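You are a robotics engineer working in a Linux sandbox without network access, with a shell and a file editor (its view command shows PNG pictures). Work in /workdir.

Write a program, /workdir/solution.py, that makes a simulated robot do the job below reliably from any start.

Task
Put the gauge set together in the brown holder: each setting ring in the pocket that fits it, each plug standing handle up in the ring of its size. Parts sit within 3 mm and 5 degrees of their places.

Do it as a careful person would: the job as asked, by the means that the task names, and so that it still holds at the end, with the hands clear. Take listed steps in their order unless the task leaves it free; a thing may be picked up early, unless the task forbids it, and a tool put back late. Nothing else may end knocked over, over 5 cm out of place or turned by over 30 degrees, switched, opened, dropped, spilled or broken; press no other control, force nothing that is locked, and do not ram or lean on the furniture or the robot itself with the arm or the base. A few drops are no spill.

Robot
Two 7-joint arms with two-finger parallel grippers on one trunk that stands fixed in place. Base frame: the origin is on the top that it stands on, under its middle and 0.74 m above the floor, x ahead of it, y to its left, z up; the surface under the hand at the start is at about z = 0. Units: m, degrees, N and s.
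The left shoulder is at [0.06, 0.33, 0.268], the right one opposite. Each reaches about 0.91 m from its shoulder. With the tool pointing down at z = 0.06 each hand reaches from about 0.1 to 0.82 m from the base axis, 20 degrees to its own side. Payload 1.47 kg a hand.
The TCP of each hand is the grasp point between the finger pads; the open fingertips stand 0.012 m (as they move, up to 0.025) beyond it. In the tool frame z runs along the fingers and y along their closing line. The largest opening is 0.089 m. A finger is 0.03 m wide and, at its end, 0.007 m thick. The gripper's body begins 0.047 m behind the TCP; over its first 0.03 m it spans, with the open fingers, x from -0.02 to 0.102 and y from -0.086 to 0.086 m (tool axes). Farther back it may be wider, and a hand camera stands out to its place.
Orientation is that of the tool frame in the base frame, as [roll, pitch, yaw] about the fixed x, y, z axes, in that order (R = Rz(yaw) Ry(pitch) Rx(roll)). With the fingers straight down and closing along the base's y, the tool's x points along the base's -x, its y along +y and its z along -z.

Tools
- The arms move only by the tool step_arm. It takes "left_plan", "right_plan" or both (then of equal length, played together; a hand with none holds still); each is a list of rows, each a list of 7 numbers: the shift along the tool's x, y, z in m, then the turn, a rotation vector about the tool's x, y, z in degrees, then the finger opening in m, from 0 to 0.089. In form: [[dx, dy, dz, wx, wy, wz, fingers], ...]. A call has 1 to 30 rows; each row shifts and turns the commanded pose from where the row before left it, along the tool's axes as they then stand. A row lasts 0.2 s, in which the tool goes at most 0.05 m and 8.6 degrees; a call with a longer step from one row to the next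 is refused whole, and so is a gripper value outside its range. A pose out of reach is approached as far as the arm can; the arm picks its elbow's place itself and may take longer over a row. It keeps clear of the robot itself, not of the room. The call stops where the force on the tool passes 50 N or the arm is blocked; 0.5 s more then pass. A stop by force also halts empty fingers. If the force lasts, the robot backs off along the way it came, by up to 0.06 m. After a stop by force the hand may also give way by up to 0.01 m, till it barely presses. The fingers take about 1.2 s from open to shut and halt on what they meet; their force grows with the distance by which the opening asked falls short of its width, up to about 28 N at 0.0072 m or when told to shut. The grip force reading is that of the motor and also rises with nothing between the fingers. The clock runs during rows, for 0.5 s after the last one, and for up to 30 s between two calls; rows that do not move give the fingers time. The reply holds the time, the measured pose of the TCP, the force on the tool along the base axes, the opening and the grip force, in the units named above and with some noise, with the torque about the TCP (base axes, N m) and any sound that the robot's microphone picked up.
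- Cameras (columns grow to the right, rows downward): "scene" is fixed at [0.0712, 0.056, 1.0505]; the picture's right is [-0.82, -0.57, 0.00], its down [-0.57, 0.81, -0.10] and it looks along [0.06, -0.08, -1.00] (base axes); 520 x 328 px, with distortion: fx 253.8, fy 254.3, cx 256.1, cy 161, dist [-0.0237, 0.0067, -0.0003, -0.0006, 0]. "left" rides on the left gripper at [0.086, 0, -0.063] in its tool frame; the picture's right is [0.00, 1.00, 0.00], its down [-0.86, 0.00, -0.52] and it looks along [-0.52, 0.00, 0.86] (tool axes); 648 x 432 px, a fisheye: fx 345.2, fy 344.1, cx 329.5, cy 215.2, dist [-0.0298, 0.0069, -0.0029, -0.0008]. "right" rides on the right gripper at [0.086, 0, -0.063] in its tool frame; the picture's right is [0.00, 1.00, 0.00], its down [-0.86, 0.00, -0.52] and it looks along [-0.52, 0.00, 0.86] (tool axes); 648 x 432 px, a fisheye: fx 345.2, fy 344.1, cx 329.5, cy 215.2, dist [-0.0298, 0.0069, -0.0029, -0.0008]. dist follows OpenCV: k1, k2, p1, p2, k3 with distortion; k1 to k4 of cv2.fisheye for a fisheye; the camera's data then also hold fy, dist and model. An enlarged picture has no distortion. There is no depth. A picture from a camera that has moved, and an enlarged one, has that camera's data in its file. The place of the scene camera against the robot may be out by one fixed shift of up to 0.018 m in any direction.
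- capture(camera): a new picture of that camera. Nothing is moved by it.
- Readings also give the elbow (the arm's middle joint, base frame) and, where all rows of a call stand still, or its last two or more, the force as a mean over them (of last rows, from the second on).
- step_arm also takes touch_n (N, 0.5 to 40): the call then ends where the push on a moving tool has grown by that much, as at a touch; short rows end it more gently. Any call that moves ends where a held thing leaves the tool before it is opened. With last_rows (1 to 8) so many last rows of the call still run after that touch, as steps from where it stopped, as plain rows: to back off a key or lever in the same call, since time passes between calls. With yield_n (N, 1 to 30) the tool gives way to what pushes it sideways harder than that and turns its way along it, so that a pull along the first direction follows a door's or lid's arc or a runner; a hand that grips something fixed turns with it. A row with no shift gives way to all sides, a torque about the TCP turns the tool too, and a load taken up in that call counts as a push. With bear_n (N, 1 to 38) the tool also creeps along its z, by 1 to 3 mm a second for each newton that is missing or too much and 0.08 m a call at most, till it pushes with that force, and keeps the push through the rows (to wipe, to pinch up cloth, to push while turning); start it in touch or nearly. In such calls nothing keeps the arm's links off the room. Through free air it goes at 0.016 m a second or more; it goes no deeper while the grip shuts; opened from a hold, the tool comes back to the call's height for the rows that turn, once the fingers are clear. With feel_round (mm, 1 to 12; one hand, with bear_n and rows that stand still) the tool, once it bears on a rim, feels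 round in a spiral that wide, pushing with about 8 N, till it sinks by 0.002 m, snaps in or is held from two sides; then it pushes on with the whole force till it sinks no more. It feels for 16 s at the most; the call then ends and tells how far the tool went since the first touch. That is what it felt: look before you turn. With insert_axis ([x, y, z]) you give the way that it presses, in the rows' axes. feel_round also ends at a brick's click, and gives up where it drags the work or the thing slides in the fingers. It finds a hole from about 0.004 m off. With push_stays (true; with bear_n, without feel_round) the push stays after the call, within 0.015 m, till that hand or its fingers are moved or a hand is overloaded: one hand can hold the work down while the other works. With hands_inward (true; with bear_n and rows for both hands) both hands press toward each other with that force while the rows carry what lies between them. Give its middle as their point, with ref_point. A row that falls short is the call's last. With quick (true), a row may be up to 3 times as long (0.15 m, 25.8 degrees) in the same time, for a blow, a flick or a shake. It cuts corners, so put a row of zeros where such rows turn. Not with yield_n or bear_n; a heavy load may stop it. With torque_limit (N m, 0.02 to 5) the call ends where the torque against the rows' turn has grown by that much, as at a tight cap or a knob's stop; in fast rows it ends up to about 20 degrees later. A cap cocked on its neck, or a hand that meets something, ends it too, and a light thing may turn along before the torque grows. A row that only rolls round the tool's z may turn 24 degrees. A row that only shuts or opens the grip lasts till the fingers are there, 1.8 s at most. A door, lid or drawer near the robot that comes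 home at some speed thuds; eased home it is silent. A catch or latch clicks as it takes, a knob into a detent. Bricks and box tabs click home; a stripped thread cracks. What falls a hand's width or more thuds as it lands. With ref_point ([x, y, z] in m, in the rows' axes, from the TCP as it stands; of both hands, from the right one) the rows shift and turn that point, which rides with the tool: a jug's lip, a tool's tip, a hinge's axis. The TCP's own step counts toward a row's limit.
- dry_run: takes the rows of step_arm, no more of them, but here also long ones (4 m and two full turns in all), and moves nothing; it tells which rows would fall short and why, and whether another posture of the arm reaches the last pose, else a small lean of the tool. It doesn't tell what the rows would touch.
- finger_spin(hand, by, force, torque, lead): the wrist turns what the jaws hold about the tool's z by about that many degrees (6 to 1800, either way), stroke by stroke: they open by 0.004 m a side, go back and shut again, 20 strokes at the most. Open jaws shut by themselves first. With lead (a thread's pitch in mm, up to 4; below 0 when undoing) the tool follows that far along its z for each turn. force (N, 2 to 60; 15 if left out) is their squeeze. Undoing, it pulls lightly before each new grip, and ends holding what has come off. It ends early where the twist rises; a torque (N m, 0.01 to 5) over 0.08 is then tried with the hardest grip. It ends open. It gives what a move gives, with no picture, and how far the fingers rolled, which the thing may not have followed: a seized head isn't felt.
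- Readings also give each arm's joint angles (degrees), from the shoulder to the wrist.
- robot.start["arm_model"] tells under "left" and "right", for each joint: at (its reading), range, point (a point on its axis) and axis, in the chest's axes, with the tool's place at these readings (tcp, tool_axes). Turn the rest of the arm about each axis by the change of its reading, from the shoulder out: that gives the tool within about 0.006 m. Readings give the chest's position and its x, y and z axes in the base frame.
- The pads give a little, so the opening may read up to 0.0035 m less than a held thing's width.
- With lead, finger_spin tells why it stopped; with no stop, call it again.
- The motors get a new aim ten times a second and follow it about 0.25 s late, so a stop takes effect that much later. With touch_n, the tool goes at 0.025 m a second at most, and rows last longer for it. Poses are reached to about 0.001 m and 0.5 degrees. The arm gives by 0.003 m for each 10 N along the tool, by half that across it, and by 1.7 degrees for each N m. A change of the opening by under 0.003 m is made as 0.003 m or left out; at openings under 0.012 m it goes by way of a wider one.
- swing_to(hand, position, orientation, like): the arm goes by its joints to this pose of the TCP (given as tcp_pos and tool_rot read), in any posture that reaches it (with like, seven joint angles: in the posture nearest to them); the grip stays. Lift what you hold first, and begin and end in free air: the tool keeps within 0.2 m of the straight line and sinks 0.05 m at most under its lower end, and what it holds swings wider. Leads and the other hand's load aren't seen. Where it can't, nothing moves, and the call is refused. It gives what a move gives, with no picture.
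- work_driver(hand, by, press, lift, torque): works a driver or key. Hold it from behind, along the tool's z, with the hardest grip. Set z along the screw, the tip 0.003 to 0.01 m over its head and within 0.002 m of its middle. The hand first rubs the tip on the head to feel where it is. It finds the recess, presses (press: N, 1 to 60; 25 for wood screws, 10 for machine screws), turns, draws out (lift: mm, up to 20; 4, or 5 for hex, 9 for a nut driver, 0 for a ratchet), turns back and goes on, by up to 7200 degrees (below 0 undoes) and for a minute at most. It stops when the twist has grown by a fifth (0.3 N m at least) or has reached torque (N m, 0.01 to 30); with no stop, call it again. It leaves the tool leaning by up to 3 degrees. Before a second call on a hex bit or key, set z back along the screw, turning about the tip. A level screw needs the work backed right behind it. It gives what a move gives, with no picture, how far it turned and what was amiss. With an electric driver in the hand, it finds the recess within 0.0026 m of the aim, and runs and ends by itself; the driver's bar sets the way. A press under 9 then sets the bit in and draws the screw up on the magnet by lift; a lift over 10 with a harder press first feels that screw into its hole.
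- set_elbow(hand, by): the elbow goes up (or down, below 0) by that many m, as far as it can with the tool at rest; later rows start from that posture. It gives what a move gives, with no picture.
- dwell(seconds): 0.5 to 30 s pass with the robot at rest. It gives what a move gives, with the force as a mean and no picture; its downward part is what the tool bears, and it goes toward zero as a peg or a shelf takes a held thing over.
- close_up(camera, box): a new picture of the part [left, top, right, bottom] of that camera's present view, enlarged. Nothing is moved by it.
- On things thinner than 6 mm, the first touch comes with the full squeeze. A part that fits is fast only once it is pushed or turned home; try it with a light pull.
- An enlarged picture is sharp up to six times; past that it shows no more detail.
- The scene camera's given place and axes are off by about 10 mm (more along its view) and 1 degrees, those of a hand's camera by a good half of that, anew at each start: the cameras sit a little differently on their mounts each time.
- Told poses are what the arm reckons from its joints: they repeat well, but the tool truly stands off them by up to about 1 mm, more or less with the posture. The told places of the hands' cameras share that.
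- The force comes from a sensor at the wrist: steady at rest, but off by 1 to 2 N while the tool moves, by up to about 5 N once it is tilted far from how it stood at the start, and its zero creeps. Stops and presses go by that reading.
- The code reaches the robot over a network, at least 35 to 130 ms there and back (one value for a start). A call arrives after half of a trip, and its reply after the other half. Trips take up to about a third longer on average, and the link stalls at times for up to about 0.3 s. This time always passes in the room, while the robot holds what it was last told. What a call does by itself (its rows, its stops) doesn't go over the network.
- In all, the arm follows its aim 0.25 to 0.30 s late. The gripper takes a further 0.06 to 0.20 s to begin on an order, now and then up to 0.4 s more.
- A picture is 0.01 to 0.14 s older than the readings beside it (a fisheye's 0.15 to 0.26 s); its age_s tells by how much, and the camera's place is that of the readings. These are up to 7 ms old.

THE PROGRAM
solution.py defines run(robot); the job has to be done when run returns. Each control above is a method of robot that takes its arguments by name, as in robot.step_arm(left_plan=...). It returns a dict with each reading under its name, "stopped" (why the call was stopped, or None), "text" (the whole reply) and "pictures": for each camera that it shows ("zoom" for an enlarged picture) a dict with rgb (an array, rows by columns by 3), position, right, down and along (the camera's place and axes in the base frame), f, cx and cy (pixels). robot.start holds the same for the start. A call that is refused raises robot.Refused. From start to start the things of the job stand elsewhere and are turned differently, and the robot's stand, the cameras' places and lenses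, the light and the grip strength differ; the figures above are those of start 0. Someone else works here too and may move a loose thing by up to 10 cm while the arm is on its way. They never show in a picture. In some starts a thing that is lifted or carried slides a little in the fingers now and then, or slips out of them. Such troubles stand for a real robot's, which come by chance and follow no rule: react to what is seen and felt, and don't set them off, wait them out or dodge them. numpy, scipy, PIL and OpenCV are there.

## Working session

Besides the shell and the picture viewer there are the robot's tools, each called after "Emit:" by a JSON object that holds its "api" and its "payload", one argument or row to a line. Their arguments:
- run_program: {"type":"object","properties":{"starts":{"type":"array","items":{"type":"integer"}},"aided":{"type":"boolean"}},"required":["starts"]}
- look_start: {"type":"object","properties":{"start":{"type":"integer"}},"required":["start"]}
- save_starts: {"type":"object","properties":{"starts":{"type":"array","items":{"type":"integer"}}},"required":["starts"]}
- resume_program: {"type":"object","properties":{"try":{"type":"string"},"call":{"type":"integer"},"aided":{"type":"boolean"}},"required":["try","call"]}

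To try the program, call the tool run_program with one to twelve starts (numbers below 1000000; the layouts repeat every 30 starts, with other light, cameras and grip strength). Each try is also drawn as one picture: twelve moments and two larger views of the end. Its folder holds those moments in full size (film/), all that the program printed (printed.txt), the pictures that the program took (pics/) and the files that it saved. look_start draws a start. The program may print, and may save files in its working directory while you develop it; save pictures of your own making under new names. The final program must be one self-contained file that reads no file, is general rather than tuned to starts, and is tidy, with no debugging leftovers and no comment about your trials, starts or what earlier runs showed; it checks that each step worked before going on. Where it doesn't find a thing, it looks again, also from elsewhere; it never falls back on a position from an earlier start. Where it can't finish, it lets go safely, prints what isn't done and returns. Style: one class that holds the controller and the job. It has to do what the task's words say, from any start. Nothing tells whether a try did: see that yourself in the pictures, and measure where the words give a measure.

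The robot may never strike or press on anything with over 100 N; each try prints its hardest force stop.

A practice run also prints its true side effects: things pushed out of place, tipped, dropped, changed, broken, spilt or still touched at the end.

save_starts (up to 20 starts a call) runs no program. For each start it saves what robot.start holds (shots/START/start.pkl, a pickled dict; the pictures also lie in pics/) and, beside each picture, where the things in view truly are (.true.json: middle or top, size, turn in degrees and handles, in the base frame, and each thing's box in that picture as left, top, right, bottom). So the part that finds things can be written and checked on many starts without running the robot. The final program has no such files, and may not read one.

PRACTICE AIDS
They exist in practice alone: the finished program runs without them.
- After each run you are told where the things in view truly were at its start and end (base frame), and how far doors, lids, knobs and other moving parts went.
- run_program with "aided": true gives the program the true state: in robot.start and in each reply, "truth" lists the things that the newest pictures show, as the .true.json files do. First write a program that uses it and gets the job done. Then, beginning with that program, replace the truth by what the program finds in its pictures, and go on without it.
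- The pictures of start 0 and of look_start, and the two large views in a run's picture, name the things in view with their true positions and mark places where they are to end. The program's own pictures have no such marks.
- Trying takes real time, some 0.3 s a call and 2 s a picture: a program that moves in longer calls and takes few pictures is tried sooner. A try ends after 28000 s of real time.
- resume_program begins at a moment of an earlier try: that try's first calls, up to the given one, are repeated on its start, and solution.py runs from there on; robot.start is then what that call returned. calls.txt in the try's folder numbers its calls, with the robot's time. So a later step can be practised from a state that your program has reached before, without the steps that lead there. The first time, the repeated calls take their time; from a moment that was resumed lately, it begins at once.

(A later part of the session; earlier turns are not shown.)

```bash
cd /workdir && cat dev/p1_head.py dev/p1b_vision.py
```

```text
"""Assemble the gauge set: every ring into its pocket, every plug into its ring.

The hand cameras survey the table and are calibrated on the holder's pockets. Each part is
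then measured from close by, picked up, measured again in the fingers, felt into its place
and checked there. Lengths are in metres and angles in radians unless stated otherwise.
"""
from types import SimpleNamespace as Record

import cv2
import numpy as np
from scipy import ndimage
from scipy.optimize import least_squares, linear_sum_assignment
from scipy.spatial.transform import Rotation

HANDS = ("right", "left")
OTHER = {"left": "right", "right": "left"}
SIDE = {"left": 1.0, "right": -1.0}
UP = np.array([0.0, 0.0, 1.0])

# The gauge set, smallest size first. A part's pose is the middle of its foot and its axes.
BORES = (0.008, 0.012, 0.016, 0.020, 0.025)
RING_DIAMETERS = (0.032, 0.038, 0.044, 0.050, 0.056)
SIZES = range(len(BORES))
RING_HEIGHT = 0.018
RING_CHAMFER = 0.0008
PLUG_HEIGHT = 0.070
PLUG_SHOULDER = 0.0247
PLUG_BAND = (0.0305, 0.0355)
HANDLE_FLATS = (0.0140, 0.0144, 0.0149, 0.0154, 0.0160)
HANDLE_CHAMFER = 0.001
HANDLE_SPINS = np.radians([0, 15, 30, 45])
HOLDER_TOP = 0.018
POCKET_RADII = np.array(RING_DIAMETERS) / 2 + 0.0005
POCKET_FLOOR = 0.012
STAND_FLOOR = 0.008
STAND_TOP = 0.024

MIDDLE = {"ring": RING_HEIGHT, "plug": 0.05}   # height of the middle of the edges that are measured
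EDGE_RISE = {"steel": 0.08, "light": 0.12, "green": 0.08}
BLOOM = 0.8             # pixels by which bright areas spread in a picture
PAD_GIVE = 0.0006       # how much of a held handle's width the finger pads hide
LEVEL_SLACK = np.array([0.01, 0.01, 1e-4, 1e-4, 1e-4])
UPRIGHT_SLACK = np.array([0.01, 0.01, 0.006, 0.001, 0.001])
FREE_SLACK = np.array([0.01, 0.01, 0.006, 0.15, 0.15])
HELD_SLACK = np.array([0.002, 0.002, 0.0005, 0.002, 0.002])
SLID_SLACK = np.array([0.004, 0.002, 0.004, 0.01, 0.1])

TRIES = 6               # for each part
OPEN = 0.089
RELEASE = 0.012         # how far the fingers open to let go
DETOUR_COST = 25        # of setting a part down on the way, for another grasp
# Pitches of the tool against an upright part that a grasp may have, each with its cost.
PITCHES = {"ring": ((0, 0), (-15, 5), (15, 5)),
           "plug": ((0, 0), (-15, 2), (15, 3), (-30, 4), (30, 7), (45, 12)),
           "lying": ((-45, 0), (-55, 1), (75, 4), (89, 5))}
CLEAR_HEIGHT = 0.095    # higher than everything on the table
SWING_HEIGHT = 0.14     # lowest point of hand and load where a joint move begins or ends
CLUTTER_HEIGHT = 0.06   # assumed wherever the bare table has not been seen
PARKED = np.radians([0, -32, 0, 105, 0, 107, 0])

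# Table map: cell centres, indexed [x, y].
CELL = 0.005
MAP_X = np.arange(-0.15, 0.9, CELL)
MAP_Y = np.arange(-1.0, 0.9, CELL)

# Spheres [x, y, z, radius] that stand for the hand in clearance checks, in tool axes.
HAND_SPHERES = np.array([
    [0, 0.03, 0.005, 0.027], [0, -0.03, 0.005, 0.027], [0, 0.048, -0.04, 0.029],
    [0, -0.048, -0.04, 0.029], [0, 0.03, -0.09, 0.026], [0, -0.03, -0.09, 0.026],
    [0.086, 0, -0.065, 0.012], [0, 0, -0.15, 0.048], [0, 0, -0.2, 0.048], [0, 0, -0.25, 0.04]])
# Capsules (end, end, radius) that stand for the camera mast.
MAST = (((0, 0, 0), (0, 0, 0.05), 0.048), ((0, 0, 0.11), (0.04, 0, 0.11), 0.008),
        ((0, 0, 0.12), (-0.08, 0, 0.8), 0.018))


def unit(v):
    return v / np.linalg.norm(v, axis=-1, keepdims=True)


def turn(rotvec):
    return Rotation.from_rotvec(rotvec).as_matrix()


def rotvec_of(matrix):
    return Rotation.from_matrix(matrix).as_rotvec()


def align(a, b):
    """Smallest rotation that takes the unit vector a to the unit vector b."""
    axis = np.cross(a, b)
    sine = np.linalg.norm(axis, axis=-1, keepdims=True)
    return turn(axis / (sine + 1e-12) * np.arctan2(sine, np.sum(a * b, axis=-1, keepdims=True)))


def tilt_of(axes):
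    """Angle in degrees between a part's axis and the vertical."""
    return np.degrees(np.arccos(np.clip(axes[2, 2], -1, 1)))


def wrist_turn(posture):
    """0 for a posture with the wrist the usual way round, 1 or -1 with the wrist flipped."""
    return round(posture[4] / np.pi)


def tool_axes(yaw, pitch=0.0):
    """Fingers down and camera towards -x, pitched (camera up) and yawed, both in degrees."""
    return Rotation.from_euler("ZY", [yaw, pitch], degrees=True).as_matrix() * [-1, 1, -1]


def fingertip(opening):
    """How far the fingertips stand beyond the TCP; their linkage pushes them out as they shut."""
    return np.sqrt(0.055 ** 2 - (opening / 2 - 0.009) ** 2) - 0.030


def segment_distance(points, a, b):
    span = b - a
    share = np.sum((points - a) * span, axis=-1) / (np.sum(span * span, axis=-1) + 1e-12)
    return np.linalg.norm(points - a - np.clip(share, 0, 1)[..., None] * span, axis=-1)


def circle(count, start=0.0):
    angles = start + np.linspace(0, 2 * np.pi, count, endpoint=False)
    return np.stack([np.cos(angles), np.sin(angles), np.zeros(count)], axis=1)


def project(view, points):
    """Pixels at which a view shows points of the base frame."""
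    q = (points - view.origin) @ view.axes
    off_axis = np.hypot(q[..., 0], q[..., 1]) + 1e-12
    angle = np.arctan2(off_axis, q[..., 2])
    if view.dist is None:
        radius = np.tan(np.minimum(angle, 1.5))
    else:
        radius = angle * np.polyval(view.dist, np.minimum(angle, 1.3) ** 2)
    return q[..., :2] * (radius / off_axis)[..., None] * view.focal + view.centre


def rays(view, pixels):
    """Unit directions of pixels, in the camera's own axes."""
    q = (np.asarray(pixels, float) - view.centre) / view.focal
    radius = np.linalg.norm(q, axis=-1, keepdims=True) + 1e-12
    angle = np.arctan(radius)
    if view.dist is not None:
        for _ in range(8):
            angle = radius / np.polyval(view.dist, angle ** 2)
    return np.concatenate([q * np.sin(angle) / radius, np.cos(angle)], axis=-1)


def meet_level(view, directions, height):
    """Points where rays of a view meet a horizontal plane."""
    d = directions @ view.axes.T
    return view.origin + d * ((height - view.origin[2]) / np.minimum(d[..., 2], -1e-6))[..., None]


def sample(image, pixels):
    """Values of a float image at pixels; nan outside it."""
    flat = pixels.reshape(-1, 2)
    values = ndimage.map_coordinates(image, [flat[:, 1], flat[:, 0]], order=1, cval=np.nan)
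    return values.reshape(pixels.shape[:-1])


def feature(view, name):
    """A single-channel image of the view that brings out one material; nan behind the fingers."""
    if name not in view.features:
        r, g, b = cv2.split(cv2.GaussianBlur(view.rgb.astype(np.float32), (0, 0), 0.7))
        least, most = np.minimum(np.minimum(r, g), b), np.maximum(np.maximum(r, g), b)
        image = {
            "steel": lambda: np.log(least + 12) - 0.5 * np.log(most + 12),
            "light": lambda: np.log(g + 12),
            "green": lambda: (g - np.maximum(r, b)) / (g + 12),
            "felt": lambda: (1 - 2.5 * (g - b) / (most - least + 3)) * (r > 1.2 * np.maximum(g, b) + 3),
            "table": lambda: (np.minimum(g, b) - r) / (np.maximum(g, b) + 12),
        }[name]()
        view.features[name] = np.where(view.hidden, np.nan, image).astype(np.float32)
    return view.features[name]


def level_grid(xs, ys, height):
    return np.stack(np.broadcast_arrays(xs[:, None], ys[None, :], height), axis=-1)


def find_steps(image, pixels, normals, reach):
    """Offset and size of the strongest rise of an image along each normal, within reach pixels."""
    offsets = np.arange(-np.ceil(reach) - 3, np.ceil(reach) + 3.1, 0.5)
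    profile = sample(image, pixels[:, None] + offsets[:, None] * normals[:, None])
    rise = np.nan_to_num(7 * ndimage.gaussian_filter1d(profile, 2.0, order=1, radius=5)[:, 5:-5])
    offsets = offsets[5:-5]
    best = np.clip((rise * (1 - 0.3 * (offsets / offsets[-1]) ** 2)).argmax(axis=1), 1, len(offsets) - 2)
    before, peak, after = (rise[np.arange(len(best)), best + k] for k in (-1, 0, 1))
    shift = np.clip(0.5 * (before - after) / np.minimum(before - 2 * peak + after, -1e-6), -1, 1)
    return offsets[best] + 0.5 * shift, np.where(np.isfinite(profile).all(axis=1), peak, np.nan)


def ring_edges(size):
    """Edges of a ring's top face: (feature, points, their directions, the side where the feature rises)."""
    outward = circle(48)
    along = np.cross(UP, outward)
    outer = (RING_DIAMETERS[size] / 2 - RING_CHAMFER / 2) * outward + RING_HEIGHT * UP
    bore = BORES[size] / 2 * outward + (RING_HEIGHT - RING_CHAMFER) * UP
    return [("steel", outer, along, -outward), ("steel", bore[::2], along[::2], outward[::2])]


def plug_edges(size, eye, held):
    """Edges of a plug's green band and the outline of its handle, as seen from a point in its own frame."""
    corners, normals = HANDLE_FLATS[size] / np.sqrt(3) * circle(6), circle(6, np.pi / 6)
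    top = PLUG_HEIGHT - HANDLE_CHAMFER
    band, outline = [], []
    facing = normals @ unit(eye - 0.05 * UP) - HANDLE_FLATS[size] / 2 / np.linalg.norm(eye - 0.05 * UP)
    for k, normal in enumerate(normals):
        side = corners[(k + 1) % 6] - corners[k]
        points = corners[k] + np.linspace(0.15, 0.85, 6)[:, None] * side
        if facing[k] > 0.2:
            band += [(p + z * UP, side, sign * UP) for p in points for z, sign in zip(PLUG_BAND, (1, -1))]
        if facing[k] < 0 and eye[2] > PLUG_HEIGHT:
            bevel = HANDLE_CHAMFER * (UP - normal) * ((eye - points[0] - top * UP) @ (normal + UP) < 0)
            outline += [(p + top * UP + bevel, side, normal + UP) for p in points]
        if (facing[k] < 0) != (facing[k - 1] < 0):
            outline += [(corners[k] + z * UP, UP, corners[k]) for z in np.linspace(PLUG_BAND[1] + 0.002, top, 12)]
    narrow = 1 - held * PAD_GIVE / HANDLE_FLATS[size]
    outline = [(point * [narrow, narrow, 1], along, rising) for point, along, rising in outline]
    return [(name, *map(np.array, zip(*edge))) for name, edge in (("light", outline), ("green", band)) if edge]


def edge_marks(view, kind, size, pose, held=False):
    """Where a view should show a part's edges, and its scale there in pixels per metre."""
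    foot, axes = pose
    marks = []
    edges = ring_edges(size) if kind == "ring" else plug_edges(size, (view.origin - foot) @ axes, held)
    for name, points, along, rising in edges:
        pixels, ahead, aside = project(view, foot + (points + 1e-4 * np.array([0 * along, unit(along), rising])) @ axes.T)
        normals = unit((ahead - pixels)[:, ::-1] * [1, -1] + 1e-9)
        normals *= np.sign(np.sum(normals * (aside - pixels), axis=1, keepdims=True) + 1e-15)
        marks.append(Record(name=name, points=points, pixels=pixels, normals=normals))
    return marks, view.focal[0] / np.linalg.norm(foot + MIDDLE[kind] * axes[:, 2] - view.origin)


def best_shift(view, marks, scale, reach):
    """The shift in the picture, within a reach in metres, at which most of the marks lie on edges."""
    step = max(0.0007 * scale, 1.0)
    steps = np.arange(-int(reach * scale / step), int(reach * scale / step) + 1) * step
    shifts = np.stack(np.meshgrid(steps, steps), axis=-1).reshape(-1, 1, 2)
    score = 0
    for mark in marks:
        high, low = (sample(feature(view, mark.name), mark.pixels + shifts + (side * 1.3 * step - BLOOM) * mark.normals)
                     for side in (1, -1))
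        rise = np.nan_to_num(high - low) / EDGE_RISE[mark.name]
        score += np.sqrt(np.clip(rise - 0.3, 0, 4)).mean(axis=1) / len(marks)
    return score.max(), shifts[score.argmax(), 0]


def fit_pose(view, kind, size, guesses, slack, reach, held=False):
    """Fit a part's edges to a view, starting from the guess that suits it best.

    The slack tells how far the pose is likely to be off, along and about the base's axes, or
    the tool's if the part is held. Each feature's bloom is fitted along with the pose.
    The result's share tells how much of its least supported edge lies where the pose puts it.
    """
    basis = view.tool[1] if held else np.eye(3)
    shifts = [best_shift(view, *edge_marks(view, kind, size, guess, held), reach) for guess in guesses]
    chosen = int(np.argmax([score for score, _ in shifts]))
    guess, shift = guesses[chosen], shifts[chosen][1]
    slack = np.r_[slack, 0.2 if kind == "plug" else 0.0]

    def posed(x):
        axes = turn(basis @ (slack[3:] * x[3:6])) @ guess[1]
        return guess[0] + MIDDLE[kind] * (guess[1] - axes)[:, 2] + basis @ (slack[:3] * x[:3]), axes

    def misses(x):
        foot, axes = posed(x)
        across = np.sum((project(view, foot + points @ axes.T) - targets) * normals, axis=1)
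        return (across - BLOOM - 0.6 * x[blooms]) / (0.0002 * scale + 0.2)

    x, prior = np.zeros(8), 3 * np.eye(8)
    for window in (0.0016, 0.0011, 0.0007, 0.0007):
        marks, scale = edge_marks(view, kind, size, posed(x), held)
        targets, strong, blooms = [], [], []
        for mark in marks:
            index = 7 if mark.name == "green" else 6
            expected = mark.pixels + shift - (BLOOM + 0.6 * x[index]) * mark.normals
            offsets, rise = find_steps(feature(view, mark.name), expected, mark.normals, window * scale)
            targets += list(expected + offsets[:, None] * mark.normals)
            strong += list(rise > EDGE_RISE[mark.name])
            blooms += [index] * len(rise)
        points, normals = np.vstack([m.points for m in marks]), np.vstack([m.normals for m in marks])
        targets, weights = np.array(targets), np.array(strong, float)
        for _ in range(5):
            miss = misses(x)
            jacobian = np.array([misses(x + 0.01 * d) - miss for d in np.eye(8)]) / 0.01
            x = x - np.linalg.solve(jacobian * weights @ jacobian.T + prior, jacobian @ (weights * miss) + prior @ x)
            weights = strong / (1 + (misses(x) / 1.5) ** 2)
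        shift = 0.0
    shares = [group.mean() for group in np.split(weights > 0.3, np.cumsum([len(m.points) for m in marks])[:-1])]
    return Record(kind=kind, size=size, pose=posed(x), shares=shares, share=min(shares), x=x,
                  quality=weights.mean() - 0.01 * x @ x)


def peaks(points, scores, least, spacing, most):
    """Indices of the best scores whose points keep a spacing from each other."""
    chosen, scores = [], np.nan_to_num(scores, nan=-1.0)
    while len(chosen) < most and len(scores) and scores.max() > least:
        chosen.append(scores.argmax())
        scores = np.where(np.linalg.norm(points - points[chosen[-1]], axis=1) < spacing, -1.0, scores)
    return chosen


def ring_seeds(view):
    """Likely rings in a view: bright annuli with a darker bore, taken to lie on the table."""
    cell = 0.002
    grid = level_grid(*(np.arange(c - 0.5, c + 0.5, cell) for c in view.origin[:2]), RING_HEIGHT)
    steel = sample(feature(view, "steel"), project(view, grid))
    steel = np.nan_to_num(steel, nan=np.nanmedian(steel))
    offsets = np.arange(-18, 19) * cell
    radius = np.hypot(offsets[:, None], offsets)

    def mean(low, high):
        kernel = ((radius >= low) & (radius < high)).astype(np.float32)
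        return cv2.filter2D(steel, -1, kernel / kernel.sum())

    scores = np.max([mean(bore / 2 + 0.002, outer / 2 - 0.001)
                     - np.maximum(mean(outer / 2 + 0.002, outer / 2 + 0.007), mean(0, bore / 2 - 0.001) - 0.05)
                     for bore, outer in zip(BORES, RING_DIAMETERS)], axis=0)
    points, scores = grid[scores > 0.1], scores[scores > 0.1]
    seeds = []
    for i in peaks(points, scores, 0.1, 0.025, 10):
        guess = [(points[i] - RING_HEIGHT * UP, np.eye(3))]
        quality = max(fit_pose(view, "ring", size, guess, LEVEL_SLACK, 0.005).quality for size in SIZES)
        seeds.append(Record(kind="ring", score=scores[i] + quality, middle=points[i], axis=UP, view=view))
    return seeds


def plug_scores(view, middles, axis):
    """How much a view looks like a dark handle with a green band, for handles with these middles and an axis."""
    sight = unit(view.origin - middles)
    side = unit(np.cross(axis, sight) + 1e-9)
    front = np.cross(side, axis)

    def mean(name, places):
        points = np.stack([middles + (z - MIDDLE["plug"]) * axis + s * side + f * front for z, s, f in places])
        return sample(feature(view, name), project(view, points)).mean(axis=0)

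    heights = (0.042, 0.05, 0.058, 0.066)
    inside = mean("light", [(z, s, 0) for z in heights for s in (-0.0035, 0.0035)] + [(0.07, 0, -0.002)])
    flanks = [mean("light", [(z, s, 0) for z in heights]) for s in (-0.0115, 0.0115)]
    beyond = mean("light", [(0.073, s, -0.011) for s in (-0.004, 0.004)])
    band = mean("green", [(np.mean(PLUG_BAND), s, 0.007) for s in (-0.003, 0, 0.003)])
    contrast = np.minimum(np.minimum(*flanks), beyond + 0.3) - inside
    return np.minimum(contrast, 0.6) + 0.2 * contrast + 2 * band


def plug_seeds(view, lying):
    """Likely plugs in a view, standing or, if asked for, lying as well."""
    light = feature(view, "light")
    filled = np.nan_to_num(light, nan=np.nanmin(light))
    stride = max(int(view.focal[0] / view.origin[2] * 0.0018), 1)
    dark = cv2.morphologyEx(filled, cv2.MORPH_BLACKHAT, np.ones((16 * stride + 1,) * 2, np.uint8)) > 0.35
    dark = ndimage.binary_erosion(dark & ~view.hidden, np.ones((3, 3)))
    directions = rays(view, np.argwhere(dark[::stride, ::stride])[:, ::-1] * stride)
    directions = directions[np.linalg.norm(meet_level(view, directions, 0.05) - view.origin, axis=1) < 0.62]
    families = [(MIDDLE["plug"] + STAND_FLOOR / 2, UP)] + [(0.012, axis) for axis in circle(24) if lying]
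    middles = np.array([meet_level(view, directions, height) for height, _ in families])
    scores = np.nan_to_num([plug_scores(view, m, axis) for m, (_, axis) in zip(middles, families)], nan=-1.0)
    best = scores.argmax(axis=0)
    return [Record(kind="plug", score=scores[best[i], i], middle=middles[best[i], i], axis=families[best[i]][1],
                   view=view) for i in peaks(middles[0], scores.max(axis=0), 0.5, 0.022, 16)]


def seeds_in(view, kind, lying):
    return ring_seeds(view) if kind == "ring" else plug_seeds(view, lying)


def plug_size_evidence(view, fit):
    """How plainly a view shows both flanks and the shoulder of the measuring head that a fitted plug should have."""
    foot, axis, radius = fit.pose[0], fit.pose[1][:, 2], BORES[fit.size] / 2
    side = unit(np.cross(axis, view.origin - foot))
    front = np.cross(side, axis)
    angles = np.radians(np.linspace(-75, 75, 25))[:, None]
    arc = np.cos(angles) * front + np.sin(angles) * side
    heights = np.linspace(0.008, 0.020, 25)[:, None] * axis
    channels = [np.log(c + 12) for c in cv2.split(cv2.GaussianBlur(view.rgb.astype(np.float32), (0, 0), 1.0))]

    def contrast(centres, outward):
        radii = radius + np.arange(-0.0009, 0.001, 0.00015)[:, None, None]
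        values = np.array([sample(c, project(view, foot + centres + radii * outward)) for c in channels])
        return np.nan_to_num(values[:, 4:] - values[:, :-4])

    flanks = [np.linalg.norm(contrast(heights, s * side).mean(axis=2), axis=0).max() for s in (1, -1)]
    shoulder = np.median(np.linalg.norm(contrast(PLUG_SHOULDER * axis - 0.0003 * arc, arc), axis=0).max(axis=0))
    return min(flanks) * np.sqrt(min(shoulder, 1.5))


def middle_of(kind, pose):
    return pose[0] + MIDDLE[kind] * pose[1][:, 2]


def pose_at(kind, middle, axes):
    return middle - MIDDLE[kind] * axes[:, 2], axes


def outline_of(kind, size, pose, margin=0.0):
    """Points round the foot and the top of a part."""
    radius, height = (RING_DIAMETERS[size] / 2, RING_HEIGHT) if kind == "ring" else (0.0125, PLUG_HEIGHT)
    rim = (radius + margin) * circle(12)
    return pose[0] + np.vstack([rim - margin * UP, rim + (height + margin) * UP]) @ pose[1].T


def slid_to(view, point, height):
    """The point at a height that a view shows in the same place as the given one."""
    return view.origin + (point - view.origin) * (height - view.origin[2]) / (point[2] - view.origin[2])


def measure_ring(view, middle, sizes, reach, floor=0.0):
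    """The ring that fits a close view best near a place: flat on a floor, or at another height and perhaps leaning."""
    def best_fit(heights, leans, slack):
        guesses = [pose_at("ring", slid_to(view, middle, RING_HEIGHT + height), turn(lean))
                   for height in heights for lean in leans]
        return max((fit_pose(view, "ring", size, guesses, slack, reach) for size in sizes), key=lambda fit: fit.quality)

    flat = best_fit([floor], [np.zeros(3)], LEVEL_SLACK)
    if flat.quality > 0.85:
        return flat
    other = best_fit([0.0, 0.008, 0.018, 0.03], np.vstack([np.zeros(3), 0.25 * circle(6)]), FREE_SLACK)
    differs = abs(other.pose[0][2] - floor) > 0.003 or tilt_of(other.pose[1]) > 6
    return other if differs and other.quality > flat.quality + 0.1 else flat


def measure_plug(view, middle, axis, size, reach):
    """The plug of a size that fits a close view best near a place: standing, leaning or lying about along an axis."""
    def best_fit(leans, slack):
        guesses = [pose_at("plug", middle, lean @ turn(spin * UP)) for lean in leans for spin in HANDLE_SPINS]
        return fit_pose(view, "plug", size, guesses, slack, reach)

    if axis[2] < 0.7:
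        return best_fit([turn(swing * UP) @ align(UP, axis) for swing in np.radians([-8, -4, 0, 4, 8])], FREE_SLACK)
    upright = best_fit([np.eye(3)], UPRIGHT_SLACK)
    if upright.quality > 0.7:
        return upright
    leaning = best_fit([align(UP, axis), *turn(0.15 * circle(6))], FREE_SLACK)
    return leaning if tilt_of(leaning.pose[1]) > 5 and leaning.quality > upright.quality + 0.15 else upright
```

```bash
cd /workdir && cat dev/p2_motion.py
```

```text
class GaugeSetJob:
    """Controller and job. A step that fails raises RuntimeError, and the job recovers from it."""

    def __init__(self, robot):
        self.robot = robot
        self.troubles = (RuntimeError, robot.Refused)
        self.state = robot.start
        self.opening = dict.fromkeys(HANDS, OPEN)
        self.aim = {hand: self.pose(hand) for hand in HANDS}
        self.load = dict.fromkeys(HANDS)
        self.arms = {hand: self.arm_model(hand) for hand in HANDS}
        self.mount = {hand: np.zeros(6) for hand in HANDS}
        self.camera = {}
        for hand in HANDS:
            view = self.make_view(hand, robot.start["pictures"][hand])
            position, axes = view.tool
            self.camera[hand] = Record(offset=(view.origin - position) @ axes,
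                                       along=view.axes[:, 2] @ axes, wide=view)
        self.terrain = np.full((len(MAP_X), len(MAP_Y)), CLUTTER_HEIGHT)
        self.table = Record(front=0.66, right=-0.56, left=0.5)
        self.pockets = None
        self.parts = [Record(kind=kind, size=size, pose=None, last_seen=None, grip=None,
                             tries=0, plans=[], doubted=False, done=False)
                      for kind in ("ring", "plug") for size in SIZES]

    # Kinematics

    def pose(self, hand):
        axes = Rotation.from_euler("xyz", self.state[f"{hand}_tool_rot"], degrees=True)
        return np.array(self.state[f"{hand}_tcp_pos"], float), axes.as_matrix()

    def joints(self, hand):
        return np.radians(self.state[f"{hand}_joint angles"])

    def arm_model(self, hand):
        model = self.state["arm_model"][hand]
        chest = np.array(self.state["chest position"])
        axes = unit(np.array(model["axis"]))
        low, high = np.radians(model["range"]).T
        return Record(at=np.radians(model["at"]), low=low, high=high, axes=axes,
                      points=chest + model["point"], tcp=chest + model["tcp"],
                      tool=np.array(model["tool_axes"]).T,
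                      skew=np.array([np.cross(np.eye(3), axis) for axis in axes]))

    def forward(self, hand, q):
        """TCP, tool axes, joint points and joint axes for a batch of postures."""
        arm = self.arms[hand]
        rotation, shift = np.tile(np.eye(3), (len(q), 1, 1)), np.zeros((len(q), 3))
        points, axes = np.empty((2, len(q), 7, 3))
        for i, skew in enumerate(arm.skew):
            points[:, i] = rotation @ arm.points[i] + shift
            axes[:, i] = rotation @ arm.axes[i]
            angle = (q[:, i] - arm.at[i])[:, None, None]
            rotation = rotation @ (np.eye(3) + np.sin(angle) * skew + (1 - np.cos(angle)) * (skew @ skew))
            shift = points[:, i] - rotation @ arm.points[i]
        return rotation @ arm.tcp + shift, rotation @ arm.tool, points, axes

    def inverse(self, hand, positions, axes, seeds, steps=30):
        """Postures near the seeds that reach a batch of poses, and which of them do reach."""
        arm, q = self.arms[hand], seeds
        for step in range(steps + 1):
            tcp, tool, points, joint_axes = self.forward(hand, q)
            error = np.hstack([positions - tcp, 0.25 * rotvec_of(axes @ tool.transpose(0, 2, 1))])
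            miss = np.linalg.norm(error, axis=1)
            if step == steps or miss.max() < 3e-4:
                return q, miss < 1e-3
            jacobian = np.concatenate([np.cross(joint_axes, tcp[:, None] - points), 0.25 * joint_axes], 2)
            pull = (jacobian @ error[..., None])[..., 0]
            jacobian[((q < arm.low + 0.03) & (pull < 0)) | ((q > arm.high - 0.03) & (pull > 0))] = 0
            normal = jacobian.transpose(0, 2, 1) @ jacobian + 2e-4 * np.eye(6)
            change = (jacobian @ np.linalg.solve(normal, error[..., None]))[..., 0]
            change *= np.minimum(1, 0.4 / (np.abs(change).max(axis=1, keepdims=True) + 1e-9))
            q = np.clip(q + change, arm.low + 0.02, arm.high - 0.02)

    def clearances(self, hand, q):
        """Gaps of a batch of postures to the robot itself, to the walls and to the table."""
        tcp, tool, points, axes = self.forward(hand, q)
        shoulder, upper, elbow, wrist = (points[:, None, i] for i in (0, 2, 3, 4))
        forearm = wrist + SIDE[hand] * axes[:, None, 4] * np.array([0, 0.08, 0.16])[:, None]
        centres = np.concatenate([tcp[:, None] + HAND_SPHERES[:, :3] @ tool.transpose(0, 2, 1), forearm], 1)
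        radii = np.r_[HAND_SPHERES[:, 3], 0.055, 0.045, 0.045]
        housing = 0.04 * axes[:, None, 1]
        capsules = [(shoulder * [1, 1, 0], shoulder - 0.1 * UP, 0.074), (shoulder - 0.1 * UP, shoulder, 0.063),
                    (shoulder - housing, shoulder + housing, 0.053),
                    (shoulder, shoulder + 0.6 * (upper - shoulder), 0.05)]
        capsules += [(np.array(a), np.array(b), radius) for a, b, radius in MAST]
        capsules += self.parked_capsules(OTHER[hand])
        robot = np.min([segment_distance(centres, a, b) - radii - radius for a, b, radius in capsules], (0, 2))
        outline = np.concatenate([centres, elbow], axis=1)
        margin = np.r_[np.maximum(radii, 0.04), 0.075]
        return robot, (self.wall_gap(outline) - margin).min(axis=1), (outline[..., 2] - margin).min(axis=1)

    def parked_capsules(self, hand):
        """Capsules (end, end, radius) that stand for an arm in its parking posture."""
        tcp, _, points, _ = self.forward(hand, PARKED[None])
        shoulder, upper, elbow, wrist = points[0, [0, 2, 3, 4]]
        inward = np.array([0, -SIDE[hand], 0])
        return [(shoulder * [1, 1, 0], shoulder, 0.075), (shoulder - 0.04 * inward, shoulder + 0.09 * inward, 0.065),
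                (shoulder + 0.09 * inward, upper, 0.055), (elbow, wrist, 0.075), (wrist, tcp[0], 0.075)]

    def wall_gap(self, points):
        """Distance of points from the walls, and from the far left corner with its notice board."""
        x, y, table = points[..., 0], points[..., 1], self.table
        return np.min([table.front - x, y - table.right, np.maximum(table.left - y, table.front - 0.29 - x)], axis=0)

    def posture_cost(self, hand, q):
        """Low for postures with the elbow up, the joints off their ends and room all round."""
        arm = self.arms[hand]
        robot, walls, _ = self.clearances(hand, q)
        points = self.forward(hand, q)[2]
        elbow, wrist = points[:, 3] - points[:, 0], points[:, 4] - points[:, 0]
        swivel = np.sum(elbow * unit(np.cross(wrist, UP)), axis=1)
        slack = np.minimum(q - arm.low, arm.high - q) / np.radians([35, 20, 35, 12, 12, 20, 50])
        cost = (swivel / 0.14) ** 2 + 1.5 * (np.abs(q[:, 4]) > 1.6) + 2 * (np.abs(q[:, 2]) > 1.6)
        cost += 2 * np.sum(np.clip(1 - slack, 0, 1) ** 2, axis=1)
        cost += 3 * np.clip(1 - q[:, 3] / 0.7, 0, 1) + 10 * np.clip(-elbow[:, 2] / 0.1, 0, None)
        cost += 5 * np.clip(1 - robot / 0.02, 0, None) ** 2 + 5 * np.clip(1 - walls / 0.04, 0, None) ** 2
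        return np.where((robot > -0.012) & (walls > -0.01), cost, np.inf)

    def rank(self, hand, options, moving=True):
        """Options (pose, hover, cost) that the hand can take, cheapest first, each with its posture."""
        if not options:
            return []
        seeds = np.array([[swivel, -0.4, -swivel, 2.3, roll * np.sign(spin), -1.1 if roll else 1.1, spin]
                          for swivel in (0, 0.5, -0.5, 1.1, -1.1) for spin in (-1.8, 1.8)
                          for roll in (0, 2.8, -2.8)])
        index = np.repeat(np.arange(len(options)), len(seeds))
        positions, axes = (np.array([option.pose[k] for option in options])[index] for k in (0, 1))
        hovers = np.array([option.hover for option in options])[index]
        q = np.tile(seeds, (len(options), 1))
        reach = positions - self.arms[hand].points[0]
        q[:, 0] -= SIDE[hand] * np.arctan2(reach[:, 1], reach[:, 0])
        q, reached = self.inverse(hand, positions, axes, q)
        if not reached.any():
            return []
        q, index = q[reached], index[reached]
        above, reached = self.inverse(hand, hovers[reached], axes[reached], q, steps=12)
        cost = np.maximum(self.posture_cost(hand, q), self.posture_cost(hand, above))
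        cost += np.array([option.cost for option in options])[index]
        if moving:
            cost += 0.15 * np.linalg.norm(above - self.joints(hand), axis=1)
        ranked = {}
        for i in np.argsort(cost):
            family = (index[i], wrist_turn(above[i]))
            if reached[i] and np.isfinite(cost[i]) and family not in ranked:
                ranked[family] = Record(**{**vars(options[index[i]]), "hand": hand,
                                           "cost": cost[i], "posture": above[i]})
        return list(ranked.values())

    # Motion

    def rows(self, hand, poses, step=0.04, degrees=8.0):
        """Plan rows that take the commanded pose through the given poses in straight lines."""
        rows, (position, axes) = [], self.aim[hand]
        for goal, goal_axes in poses:
            rotvec = rotvec_of(axes.T @ goal_axes)
            count = int(max(np.linalg.norm(goal - position) / step, np.degrees(np.linalg.norm(rotvec)) / degrees)) + 1
            for i in range(count):
                shift = (goal - position) @ axes @ turn(rotvec * i / count)
                rows.append((np.r_[shift, np.degrees(rotvec)] / count).tolist() + [self.opening[hand]])
            position, axes = goal, goal_axes
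        return rows

    def still(self, hand, count=1):
        return [[0.0] * 6 + [self.opening[hand]]] * count

    def take_reply(self, hand, reply, aim):
        """Store the readings; the aim stands for the commanded pose while the tool is close to it."""
        self.state = reply
        position, axes = self.pose(hand)
        near = np.linalg.norm(aim[0] - position) < 0.002
        aligned = np.linalg.norm(rotvec_of(aim[1].T @ axes)) < 0.015
        self.aim[hand] = (aim[0] if near else position, aim[1] if aligned else axes)
        return reply["stopped"]

    def move(self, hand, *poses, step=0.04, **options):
        """Go through the poses; returns why the hand was stopped, or None."""
        rows = self.rows(hand, poses, step) + ([] if options else self.still(hand))
        for first in range(0, len(rows), 30):
            reply = self.robot.step_arm(**{f"{hand}_plan": rows[first:first + 30]}, **options)
            if self.take_reply(hand, reply, poses[-1]):
                return reply["stopped"]
        return None

    def go(self, hand, *poses, **options):
        """A move through free air, which has to arrive."""
        stopped = self.move(hand, *poses, **options)
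        if stopped or np.linalg.norm(self.pose(hand)[0] - poses[-1][0]) > 0.006:
            raise RuntimeError(f"the {hand} hand did not arrive: {stopped or 'out of reach'}")

    def set_fingers(self, hand, opening):
        self.opening[hand] = float(np.clip(opening, 0, OPEN))
        reply = self.robot.step_arm(**{f"{hand}_plan": self.still(hand, 2)})
        self.take_reply(hand, reply, self.aim[hand])
        return reply[f"{hand}_width"]

    def dry_run(self, hand, poses, step=0.06, degrees=25.0):
        rows = self.rows(hand, poses, step, degrees)
        if len(rows) > 30:
            return self.dry_run(hand, poses, step * 1.5, degrees * 1.5)
        return self.robot.dry_run(**{f"{hand}_plan": rows})["text"]

    def in_reach(self, hand, *poses):
        return "fall short" not in self.dry_run(hand, poses)

    def lowest_point(self, hand, axes):
        """How far the hand and its load reach below the TCP at an orientation."""
        points = self.hand_points(self.state[f"{hand}_width"])
        if self.load[hand]:
            points = np.vstack([points, self.load[hand].grip[0]])
        return -(points @ axes[2]).min()

    def rise(self, hand, height):
        """Lift until the lowest point of hand and load is at a height; give way where the robot is in the way."""
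        position, axes = self.aim[hand]
        lift = height + self.lowest_point(hand, axes) - position[2]
        if lift < 0.004:
            return
        away = [unit((position - self.arms[side].points[0]) * [1, 1, 0]) for side in HANDS]
        drifts = (np.zeros(3), -axes[:, 2] * [1, 1, 0], *away, np.array([1.0, 0, 0]))
        for straight, slope in ((min(lift, 0.03), 0.6), (0.0, 1.2)):
            for drift in drifts:
                path = [(position + straight * UP, axes), (position + lift * UP + (lift - straight) * slope * drift, axes)]
                if self.in_reach(hand, *path):
                    return self.go(hand, *path, step=0.025)
        raise RuntimeError(f"the {hand} hand found no way up")

    def swing(self, hand, pose, posture):
        orientation = Rotation.from_matrix(pose[1]).as_euler("xyz", degrees=True)
        try:
            reply = self.robot.swing_to(hand=hand, position=pose[0].tolist(), orientation=orientation.tolist(),
                                        like=np.degrees(posture).tolist())
        except self.robot.Refused:
            return False
        if self.take_reply(hand, reply, pose):
            raise RuntimeError(f"the {hand} hand was stopped on its way: {reply['stopped']}")
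        return True

    def swing_is_clear(self, hand, posture):
        """Whether turning the joints evenly to a posture keeps off the robot, the walls and the things."""
        robot, walls, table = self.clearances(hand, np.linspace(self.joints(hand), posture, 16))
        return (robot.min() > min(robot[0], robot[-1], 0.01) - 0.008
                and walls.min() > min(walls[0], walls[-1], 0.03) - 0.01
                and table.min() > min(table[0], table[-1]) - 0.025)

    def travel(self, hand, pose, posture):
        """Swing to a pose high over the table, by way of a raised arm if the direct way is not clear.

        A wrist that has to flip is nearly straightened on the way.
        """
        self.rise(hand, SWING_HEIGHT)
        flips = wrist_turn(posture) != wrist_turn(self.joints(hand))
        for roll, bend, spin in (self.joints(hand)[4:], posture[4:]):
            if self.swing_is_clear(hand, posture) and self.swing(hand, pose, posture):
                return True
            raised = np.array([0.45, -0.4, 0, 2.35, roll, np.clip(bend, -0.35, 0.35), spin] if flips else
                              [0.45, -0.1, 0, 1.8, roll, bend, spin])
            tcp, tool = self.forward(hand, raised[None])[:2]
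            self.swing(hand, (tcp[0], tool[0]), raised)
        return self.swing(hand, pose, posture)

    def visit(self, hand, options, tries=6):
        """Go to the hover point of the best option from which the hand gets on to its pose."""
        for option in self.rank(hand, options)[:tries]:
            if self.travel(hand, (option.hover, option.pose[1]), option.posture):
                if option.hover is option.pose[0]:
                    return True
                if self.in_reach(hand, option.pose):
                    self.go(hand, option.pose)
                    return True
        return False

    def park(self, hand):
        """Take the hand high up to its own side, out of the other one's way."""
        tcp, tool = self.forward(hand, PARKED[None])[:2]
        if np.linalg.norm(self.pose(hand)[0] - tcp[0]) > 0.02 and not self.travel(hand, (tcp[0], tool[0]), PARKED):
            raise RuntimeError(f"the {hand} hand found no way to its side")

    def hand_points(self, opening):
        """Points on the outside of the fingers, gripper body, camera and wrist, in tool axes."""
        tip, half = fingertip(opening), opening / 2
        fingers = [[x, side * (half + y), tip - z] for x in (-0.015, 0, 0.015) for side in (-1, 1)
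                   for y, z in ((0.001, 0), (0.008, 0), (0.016, 0.02), (0.03, 0.045))]
        body = [[x, y, -0.047] for x in (-0.02, 0.02) for y in (-0.07, -0.035, 0, 0.035, 0.07)]
        camera = [[x, y, z] for x in (0.07, 0.102) for y in (-0.02, 0.02) for z in (-0.047, -0.08)]
        wrist = [0.048 * circle(8) - z * UP for z in (0.1, 0.15, 0.2, 0.25)]
        return np.vstack([fingers, body, camera, *wrist])

    # Pictures

    def make_view(self, hand, picture):
        left, _, right = np.linalg.svd(np.array([picture[k] for k in ("right", "down", "along")]).T)
        fisheye = picture.get("model") == "fisheye"
        view = Record(hand=hand, rgb=picture["rgb"], features={}, tool=self.pose(hand),
                      told=(np.array(picture["position"], float), left @ right),
                      focal=np.array([picture["f"], picture.get("fy", picture["f"])]),
                      centre=np.array([picture["cx"], picture["cy"]]),
                      dist=np.r_[np.array(picture["dist"])[::-1], 1] if fisheye else None)
        self.apply_mount(view, self.mount[hand])
        view.hidden = self.finger_mask(view) if fisheye else np.zeros(view.rgb.shape[:2], bool)
        return view

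    @staticmethod
    def apply_mount(view, mount):
        """Correct the told camera pose by a shift and a turn in the camera's own axes."""
        view.origin = view.told[0] + view.told[1] @ mount[:3]
        view.axes = view.told[1] @ turn(mount[3:])

    def finger_mask(self, view):
        """Pixels of a whole picture that show the fingers or lie outside the lens's circle."""
        width = self.state[f"{view.hand}_width"]
        mask = (cv2.dilate(view.rgb.max(axis=2), np.ones((5, 5))) < 4).astype(np.uint8)
        for side in (-1, 1):
            corners = np.array([[x, side * (width / 2 + y), fingertip(width) - z] for x in (-0.02, 0.02)
                                for y, z in ((-0.006, -0.006), (0.016, -0.006), (-0.006, 0.08), (0.045, 0.07))])
            outline = project(view, view.tool[0] + corners @ view.tool[1].T)
            cv2.fillConvexPoly(mask, cv2.convexHull(outline.astype(np.int32)), 1)
        return cv2.dilate(mask, np.ones((9, 9))) > 0

    def picture(self, hand):
        return self.make_view(hand, self.robot.capture(camera=hand)["pictures"][hand])

    def close_up(self, hand, points):
        """An enlarged picture that takes in the given points of the base frame."""
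        wide = self.camera[hand].wide
        position, axes = self.pose(hand)
        self.apply_mount(wide, self.mount[hand])
        pixels = project(wide, wide.tool[0] + (points - position) @ axes @ wide.tool[1].T)
        size = np.array(wide.rgb.shape[1::-1])
        half = np.clip(np.ptp(pixels, axis=0).max() / 2 + 6, 54, size[1] / 2)
        middle = np.clip((pixels.min(axis=0) + pixels.max(axis=0)) / 2, half, size - half)
        box = np.r_[middle - half, middle + half].astype(int).tolist()
        return self.make_view(hand, self.robot.close_up(camera=hand, box=box)["pictures"]["zoom"])

    def aim_camera(self, hand, target, distance, yaws, pitch, costs=None):
        """Bring the camera to a distance from a point, looking at it, at one of the yaws."""
        camera, options = self.camera[hand], []
        for i, yaw in enumerate(yaws):
            axes = tool_axes(yaw, pitch)
            position = target - axes @ (camera.offset + distance * camera.along)
            lift = SWING_HEIGHT + self.lowest_point(hand, axes) - position[2]
            options.append(Record(pose=(position, axes), hover=position + lift * UP if lift > 0 else position,
                                  cost=0 if costs is None else costs[i]))
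        if not self.visit(hand, options, tries=4):
            return False
        self.set_fingers(hand, OPEN)
        return True

    # The table and the holder

    def overview(self, hand):
        """A whole picture, which also adds to the map. The walls are taken to stand at the table's edges."""
        view = self.picture(hand)
        grid = level_grid(MAP_X, MAP_Y, 0.0)
        steep = np.linalg.norm(grid[..., :2] - view.origin[:2], axis=-1) < 2 * view.origin[2]
        colour = np.nan_to_num(sample(feature(view, "table"), project(view, grid))) * steep
        if (colour > 0.2).any():
            self.terrain[colour > max(0.2, 0.5 * np.median(colour[colour > 0.2]))] = 0.0
        wide = ndimage.binary_opening(self.terrain == 0, np.ones((9, 9)))
        table = self.table
        table.front = np.max(MAP_X[wide.any(axis=1)] - 0.01, initial=table.front)
        table.right = np.min(MAP_Y[wide.any(axis=0)] + 0.01, initial=table.right)
        far_strip = wide[np.abs(table.front - 0.16 - MAP_X) < 0.04]
        table.left = np.max(MAP_Y[far_strip.all(axis=0)] - 0.01, initial=table.left)
        return view

    def scan(self, hand, attempt=0):
        """Overlapping pictures of the hand's half of the table; each attempt looks from other places."""
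        self.park(OTHER[hand])
        shift, yaw = ((0.0, 180), (0.05, 140), (-0.04, 220))[attempt % 3]
        views = []
        for y in (-0.06, -0.30, -0.54) if hand == "right" else (0.16, 0.34):
            for x, pitch in ((0.22, 3), (0.46, 36)):
                target = np.array([x + shift, max(y + shift, self.table.right + 0.18), 0.0])
                if self.aim_camera(hand, target, 0.40 - abs(shift), (yaw - 15, yaw, yaw + 15), pitch, (0.5, 0, 0.5)):
                    views.append(self.overview(hand))
        return views

    @staticmethod
    def felt_patches(view):
        """Middle and radius of each round patch of red felt in a view."""
        cell = 0.001
        xs, ys = (np.arange(c - 0.45, c + 0.45, cell) for c in view.origin[:2])
        felt = np.nan_to_num(sample(feature(view, "felt"), project(view, level_grid(xs, ys, HOLDER_TOP))))
        mask = ndimage.binary_opening(ndimage.gaussian_filter(felt, 1.0) > 0.5, np.ones((5, 5)))
        patches = []
        for contour in cv2.findContours(mask.astype(np.uint8), cv2.RETR_EXTERNAL, cv2.CHAIN_APPROX_NONE)[0]:
            (j, i), radius = cv2.minEnclosingCircle(contour)
            if 0.012 < radius * cell < 0.035 and cv2.contourArea(contour) > 0.65 * np.pi * radius ** 2:
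                patches.append(np.array([xs[0] + i * cell, ys[0] + j * cell, radius * cell]))
        return patches

    def find_pockets(self, views):
        """Rough middles of the pockets, smallest first; None unless the views show a row of all five."""
        patches = np.array([patch for view in views for patch in self.felt_patches(view)]).reshape(-1, 3)
        close = np.linalg.norm(patches[:, None, :2] - patches[:, :2], axis=-1) < 0.02
        pockets = [np.median(patches[close[i]], axis=0) for i in peaks(patches, close.sum(axis=1), 0, 0.035, 5)]
        if len(pockets) < len(BORES):
            return None
        pockets = np.array(sorted(pockets, key=lambda pocket: pocket[2]))
        gaps = np.linalg.norm(np.diff(pockets[:, :2], axis=0), axis=1) - POCKET_RADII[1:] - POCKET_RADII[:-1]
        return pockets[:, :2] if np.abs(pockets[:, 2] - POCKET_RADII).max() < 0.005 and gaps.max() < 0.04 else None

    @staticmethod
    def pocket_rim(view, middle, radius, reach):
        """Rays to a pocket's rim near a guess, with the middle that they give; None if it isn't seen."""
        outward = circle(72)
        middle = np.r_[middle[:2], HOLDER_TOP]
        for reach in (reach, 0.0015):
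            pixels = project(view, middle + radius * outward)
            normals = project(view, middle + (radius + reach) * outward) - pixels
            span = np.median(np.linalg.norm(normals, axis=1))
            offsets, rise = find_steps(feature(view, "light"), pixels, unit(normals), min(span, 30))
            seen = rise > 0.1
            if seen.mean() < 0.45:
                return None
            directions = rays(view, (pixels + offsets[:, None] * unit(normals))[seen])
            points = meet_level(view, directions, HOLDER_TOP)[:, :2]
            fit = least_squares(lambda c: np.linalg.norm(points - c[:2], axis=1) - c[2], np.r_[middle[:2], radius],
                                loss="cauchy", f_scale=0.0003, x_scale=0.001)
            middle[:2] = fit.x[:2]
        good = np.abs(fit.fun) < 0.0006
        if good.sum() < 0.45 * len(outward) or abs(fit.x[2] - radius) > 0.003:
            return None
        return Record(rays=directions[good], middle=middle, share=good.sum() / len(outward))

    def calibrate(self, hand, views):
        """Add looks at the pockets from all round to the views; fit their places and the camera's mounting."""
        self.park(OTHER[hand])
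        nearest = self.pockets[np.argsort(np.linalg.norm(self.pockets - [0.3, 0.2 * SIDE[hand]], axis=1))]
        wanted = len(views) + 5
        for yaw, pitch, which in ((0, 0, 1), (80, 25, 2), (180, -5, 0), (280, 25, 2), (330, 20, 0),
                                  (130, 0, 1), (230, 0, 2), (30, 10, 0), (180, 20, 1)):
            target = np.r_[nearest[which], HOLDER_TOP]
            if len(views) < wanted and self.aim_camera(hand, target, 0.21, (yaw - 20, yaw, yaw + 20), pitch, (0.3, 0, 0.3)):
                views.append(self.overview(hand))
        sightings = []
        for view in views:
            for patch in self.felt_patches(view):
                distance = np.linalg.norm(self.pockets - patch[:2], axis=1)
                size = distance.argmin()
                rim = self.pocket_rim(view, patch, POCKET_RADII[size], 0.005)
                steep = np.linalg.norm(patch[:2] - view.origin[:2]) < 0.9 * view.origin[2]
                if distance[size] < 0.026 and steep and rim and rim.share > 0.75:
                    sightings.append(Record(view=view, size=size, rays=rim.rays[::2]))
        if len({id(sighting.view) for sighting in sightings}) < 4:
            raise RuntimeError(f"the {hand} camera sees too little of the holder")

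        def residuals(x):
            pockets, errors = x[6:].reshape(-1, 2), []
            for sighting in sightings:
                self.apply_mount(sighting.view, x[:6])
                points = meet_level(sighting.view, sighting.rays, HOLDER_TOP)
                radii = np.linalg.norm(points[:, :2] - pockets[sighting.size], axis=1)
                errors.append((radii - radii.mean()) * 0.2 / np.linalg.norm(points - sighting.view.origin, axis=1))
            return np.concatenate(errors + [0.03 * x[:6], 0.01 * (pockets - self.pockets).ravel()])

        fit = least_squares(residuals, np.r_[np.zeros(6), self.pockets.ravel()],
                            loss="soft_l1", f_scale=0.0005, x_scale=0.01)
        if np.median(np.abs(fit.fun)) > 0.001:
            raise RuntimeError(f"the {hand} camera's pictures of the holder disagree")
        self.mount[hand], self.pockets = fit.x[:6], fit.x[6:].reshape(-1, 2)
        for view in views:
            self.apply_mount(view, self.mount[hand])

    def heights(self, skip=None):
        """Map of the heights of all that stands on the table, but for one part."""
        off_holder = segment_distance(level_grid(MAP_X, MAP_Y, 0.0), *np.c_[self.pockets[[0, -1]], [0, 0]])
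        heights = np.where(off_holder < 0.065, np.minimum(self.terrain, HOLDER_TOP), self.terrain)
        heights = ndimage.maximum_filter(ndimage.minimum_filter(heights, 3), 7)
        heights[off_holder < POCKET_RADII[-1] + 0.008] = HOLDER_TOP
        for part in self.parts:
            if part.pose is not None and part is not skip:
                inside = self.footprint(part, 0.002)
                heights[inside] = np.maximum(heights[inside], outline_of(part.kind, part.size, part.pose)[:, 2].max())
        return heights

    @staticmethod
    def footprint(part, margin):
        """Cells of the map within a margin of a part."""
        foot, axes = part.pose
        radius, height = (RING_DIAMETERS[part.size] / 2, RING_HEIGHT) if part.kind == "ring" else (0.011, PLUG_HEIGHT)
        ends = np.array([foot, foot + height * axes[:, 2]]) * [1, 1, 0]
        return segment_distance(level_grid(MAP_X, MAP_Y, 0.0), *ends) < radius + margin

    @staticmethod
    def overlap(heights, points):
        """How far points reach below the heights of a map."""
        i = np.clip(np.rint((points[..., 0] - MAP_X[0]) / CELL).astype(int), 0, len(MAP_X) - 1)
        j = np.clip(np.rint((points[..., 1] - MAP_Y[0]) / CELL).astype(int), 0, len(MAP_Y) - 1)
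        return heights[i, j] - points[..., 2]
```

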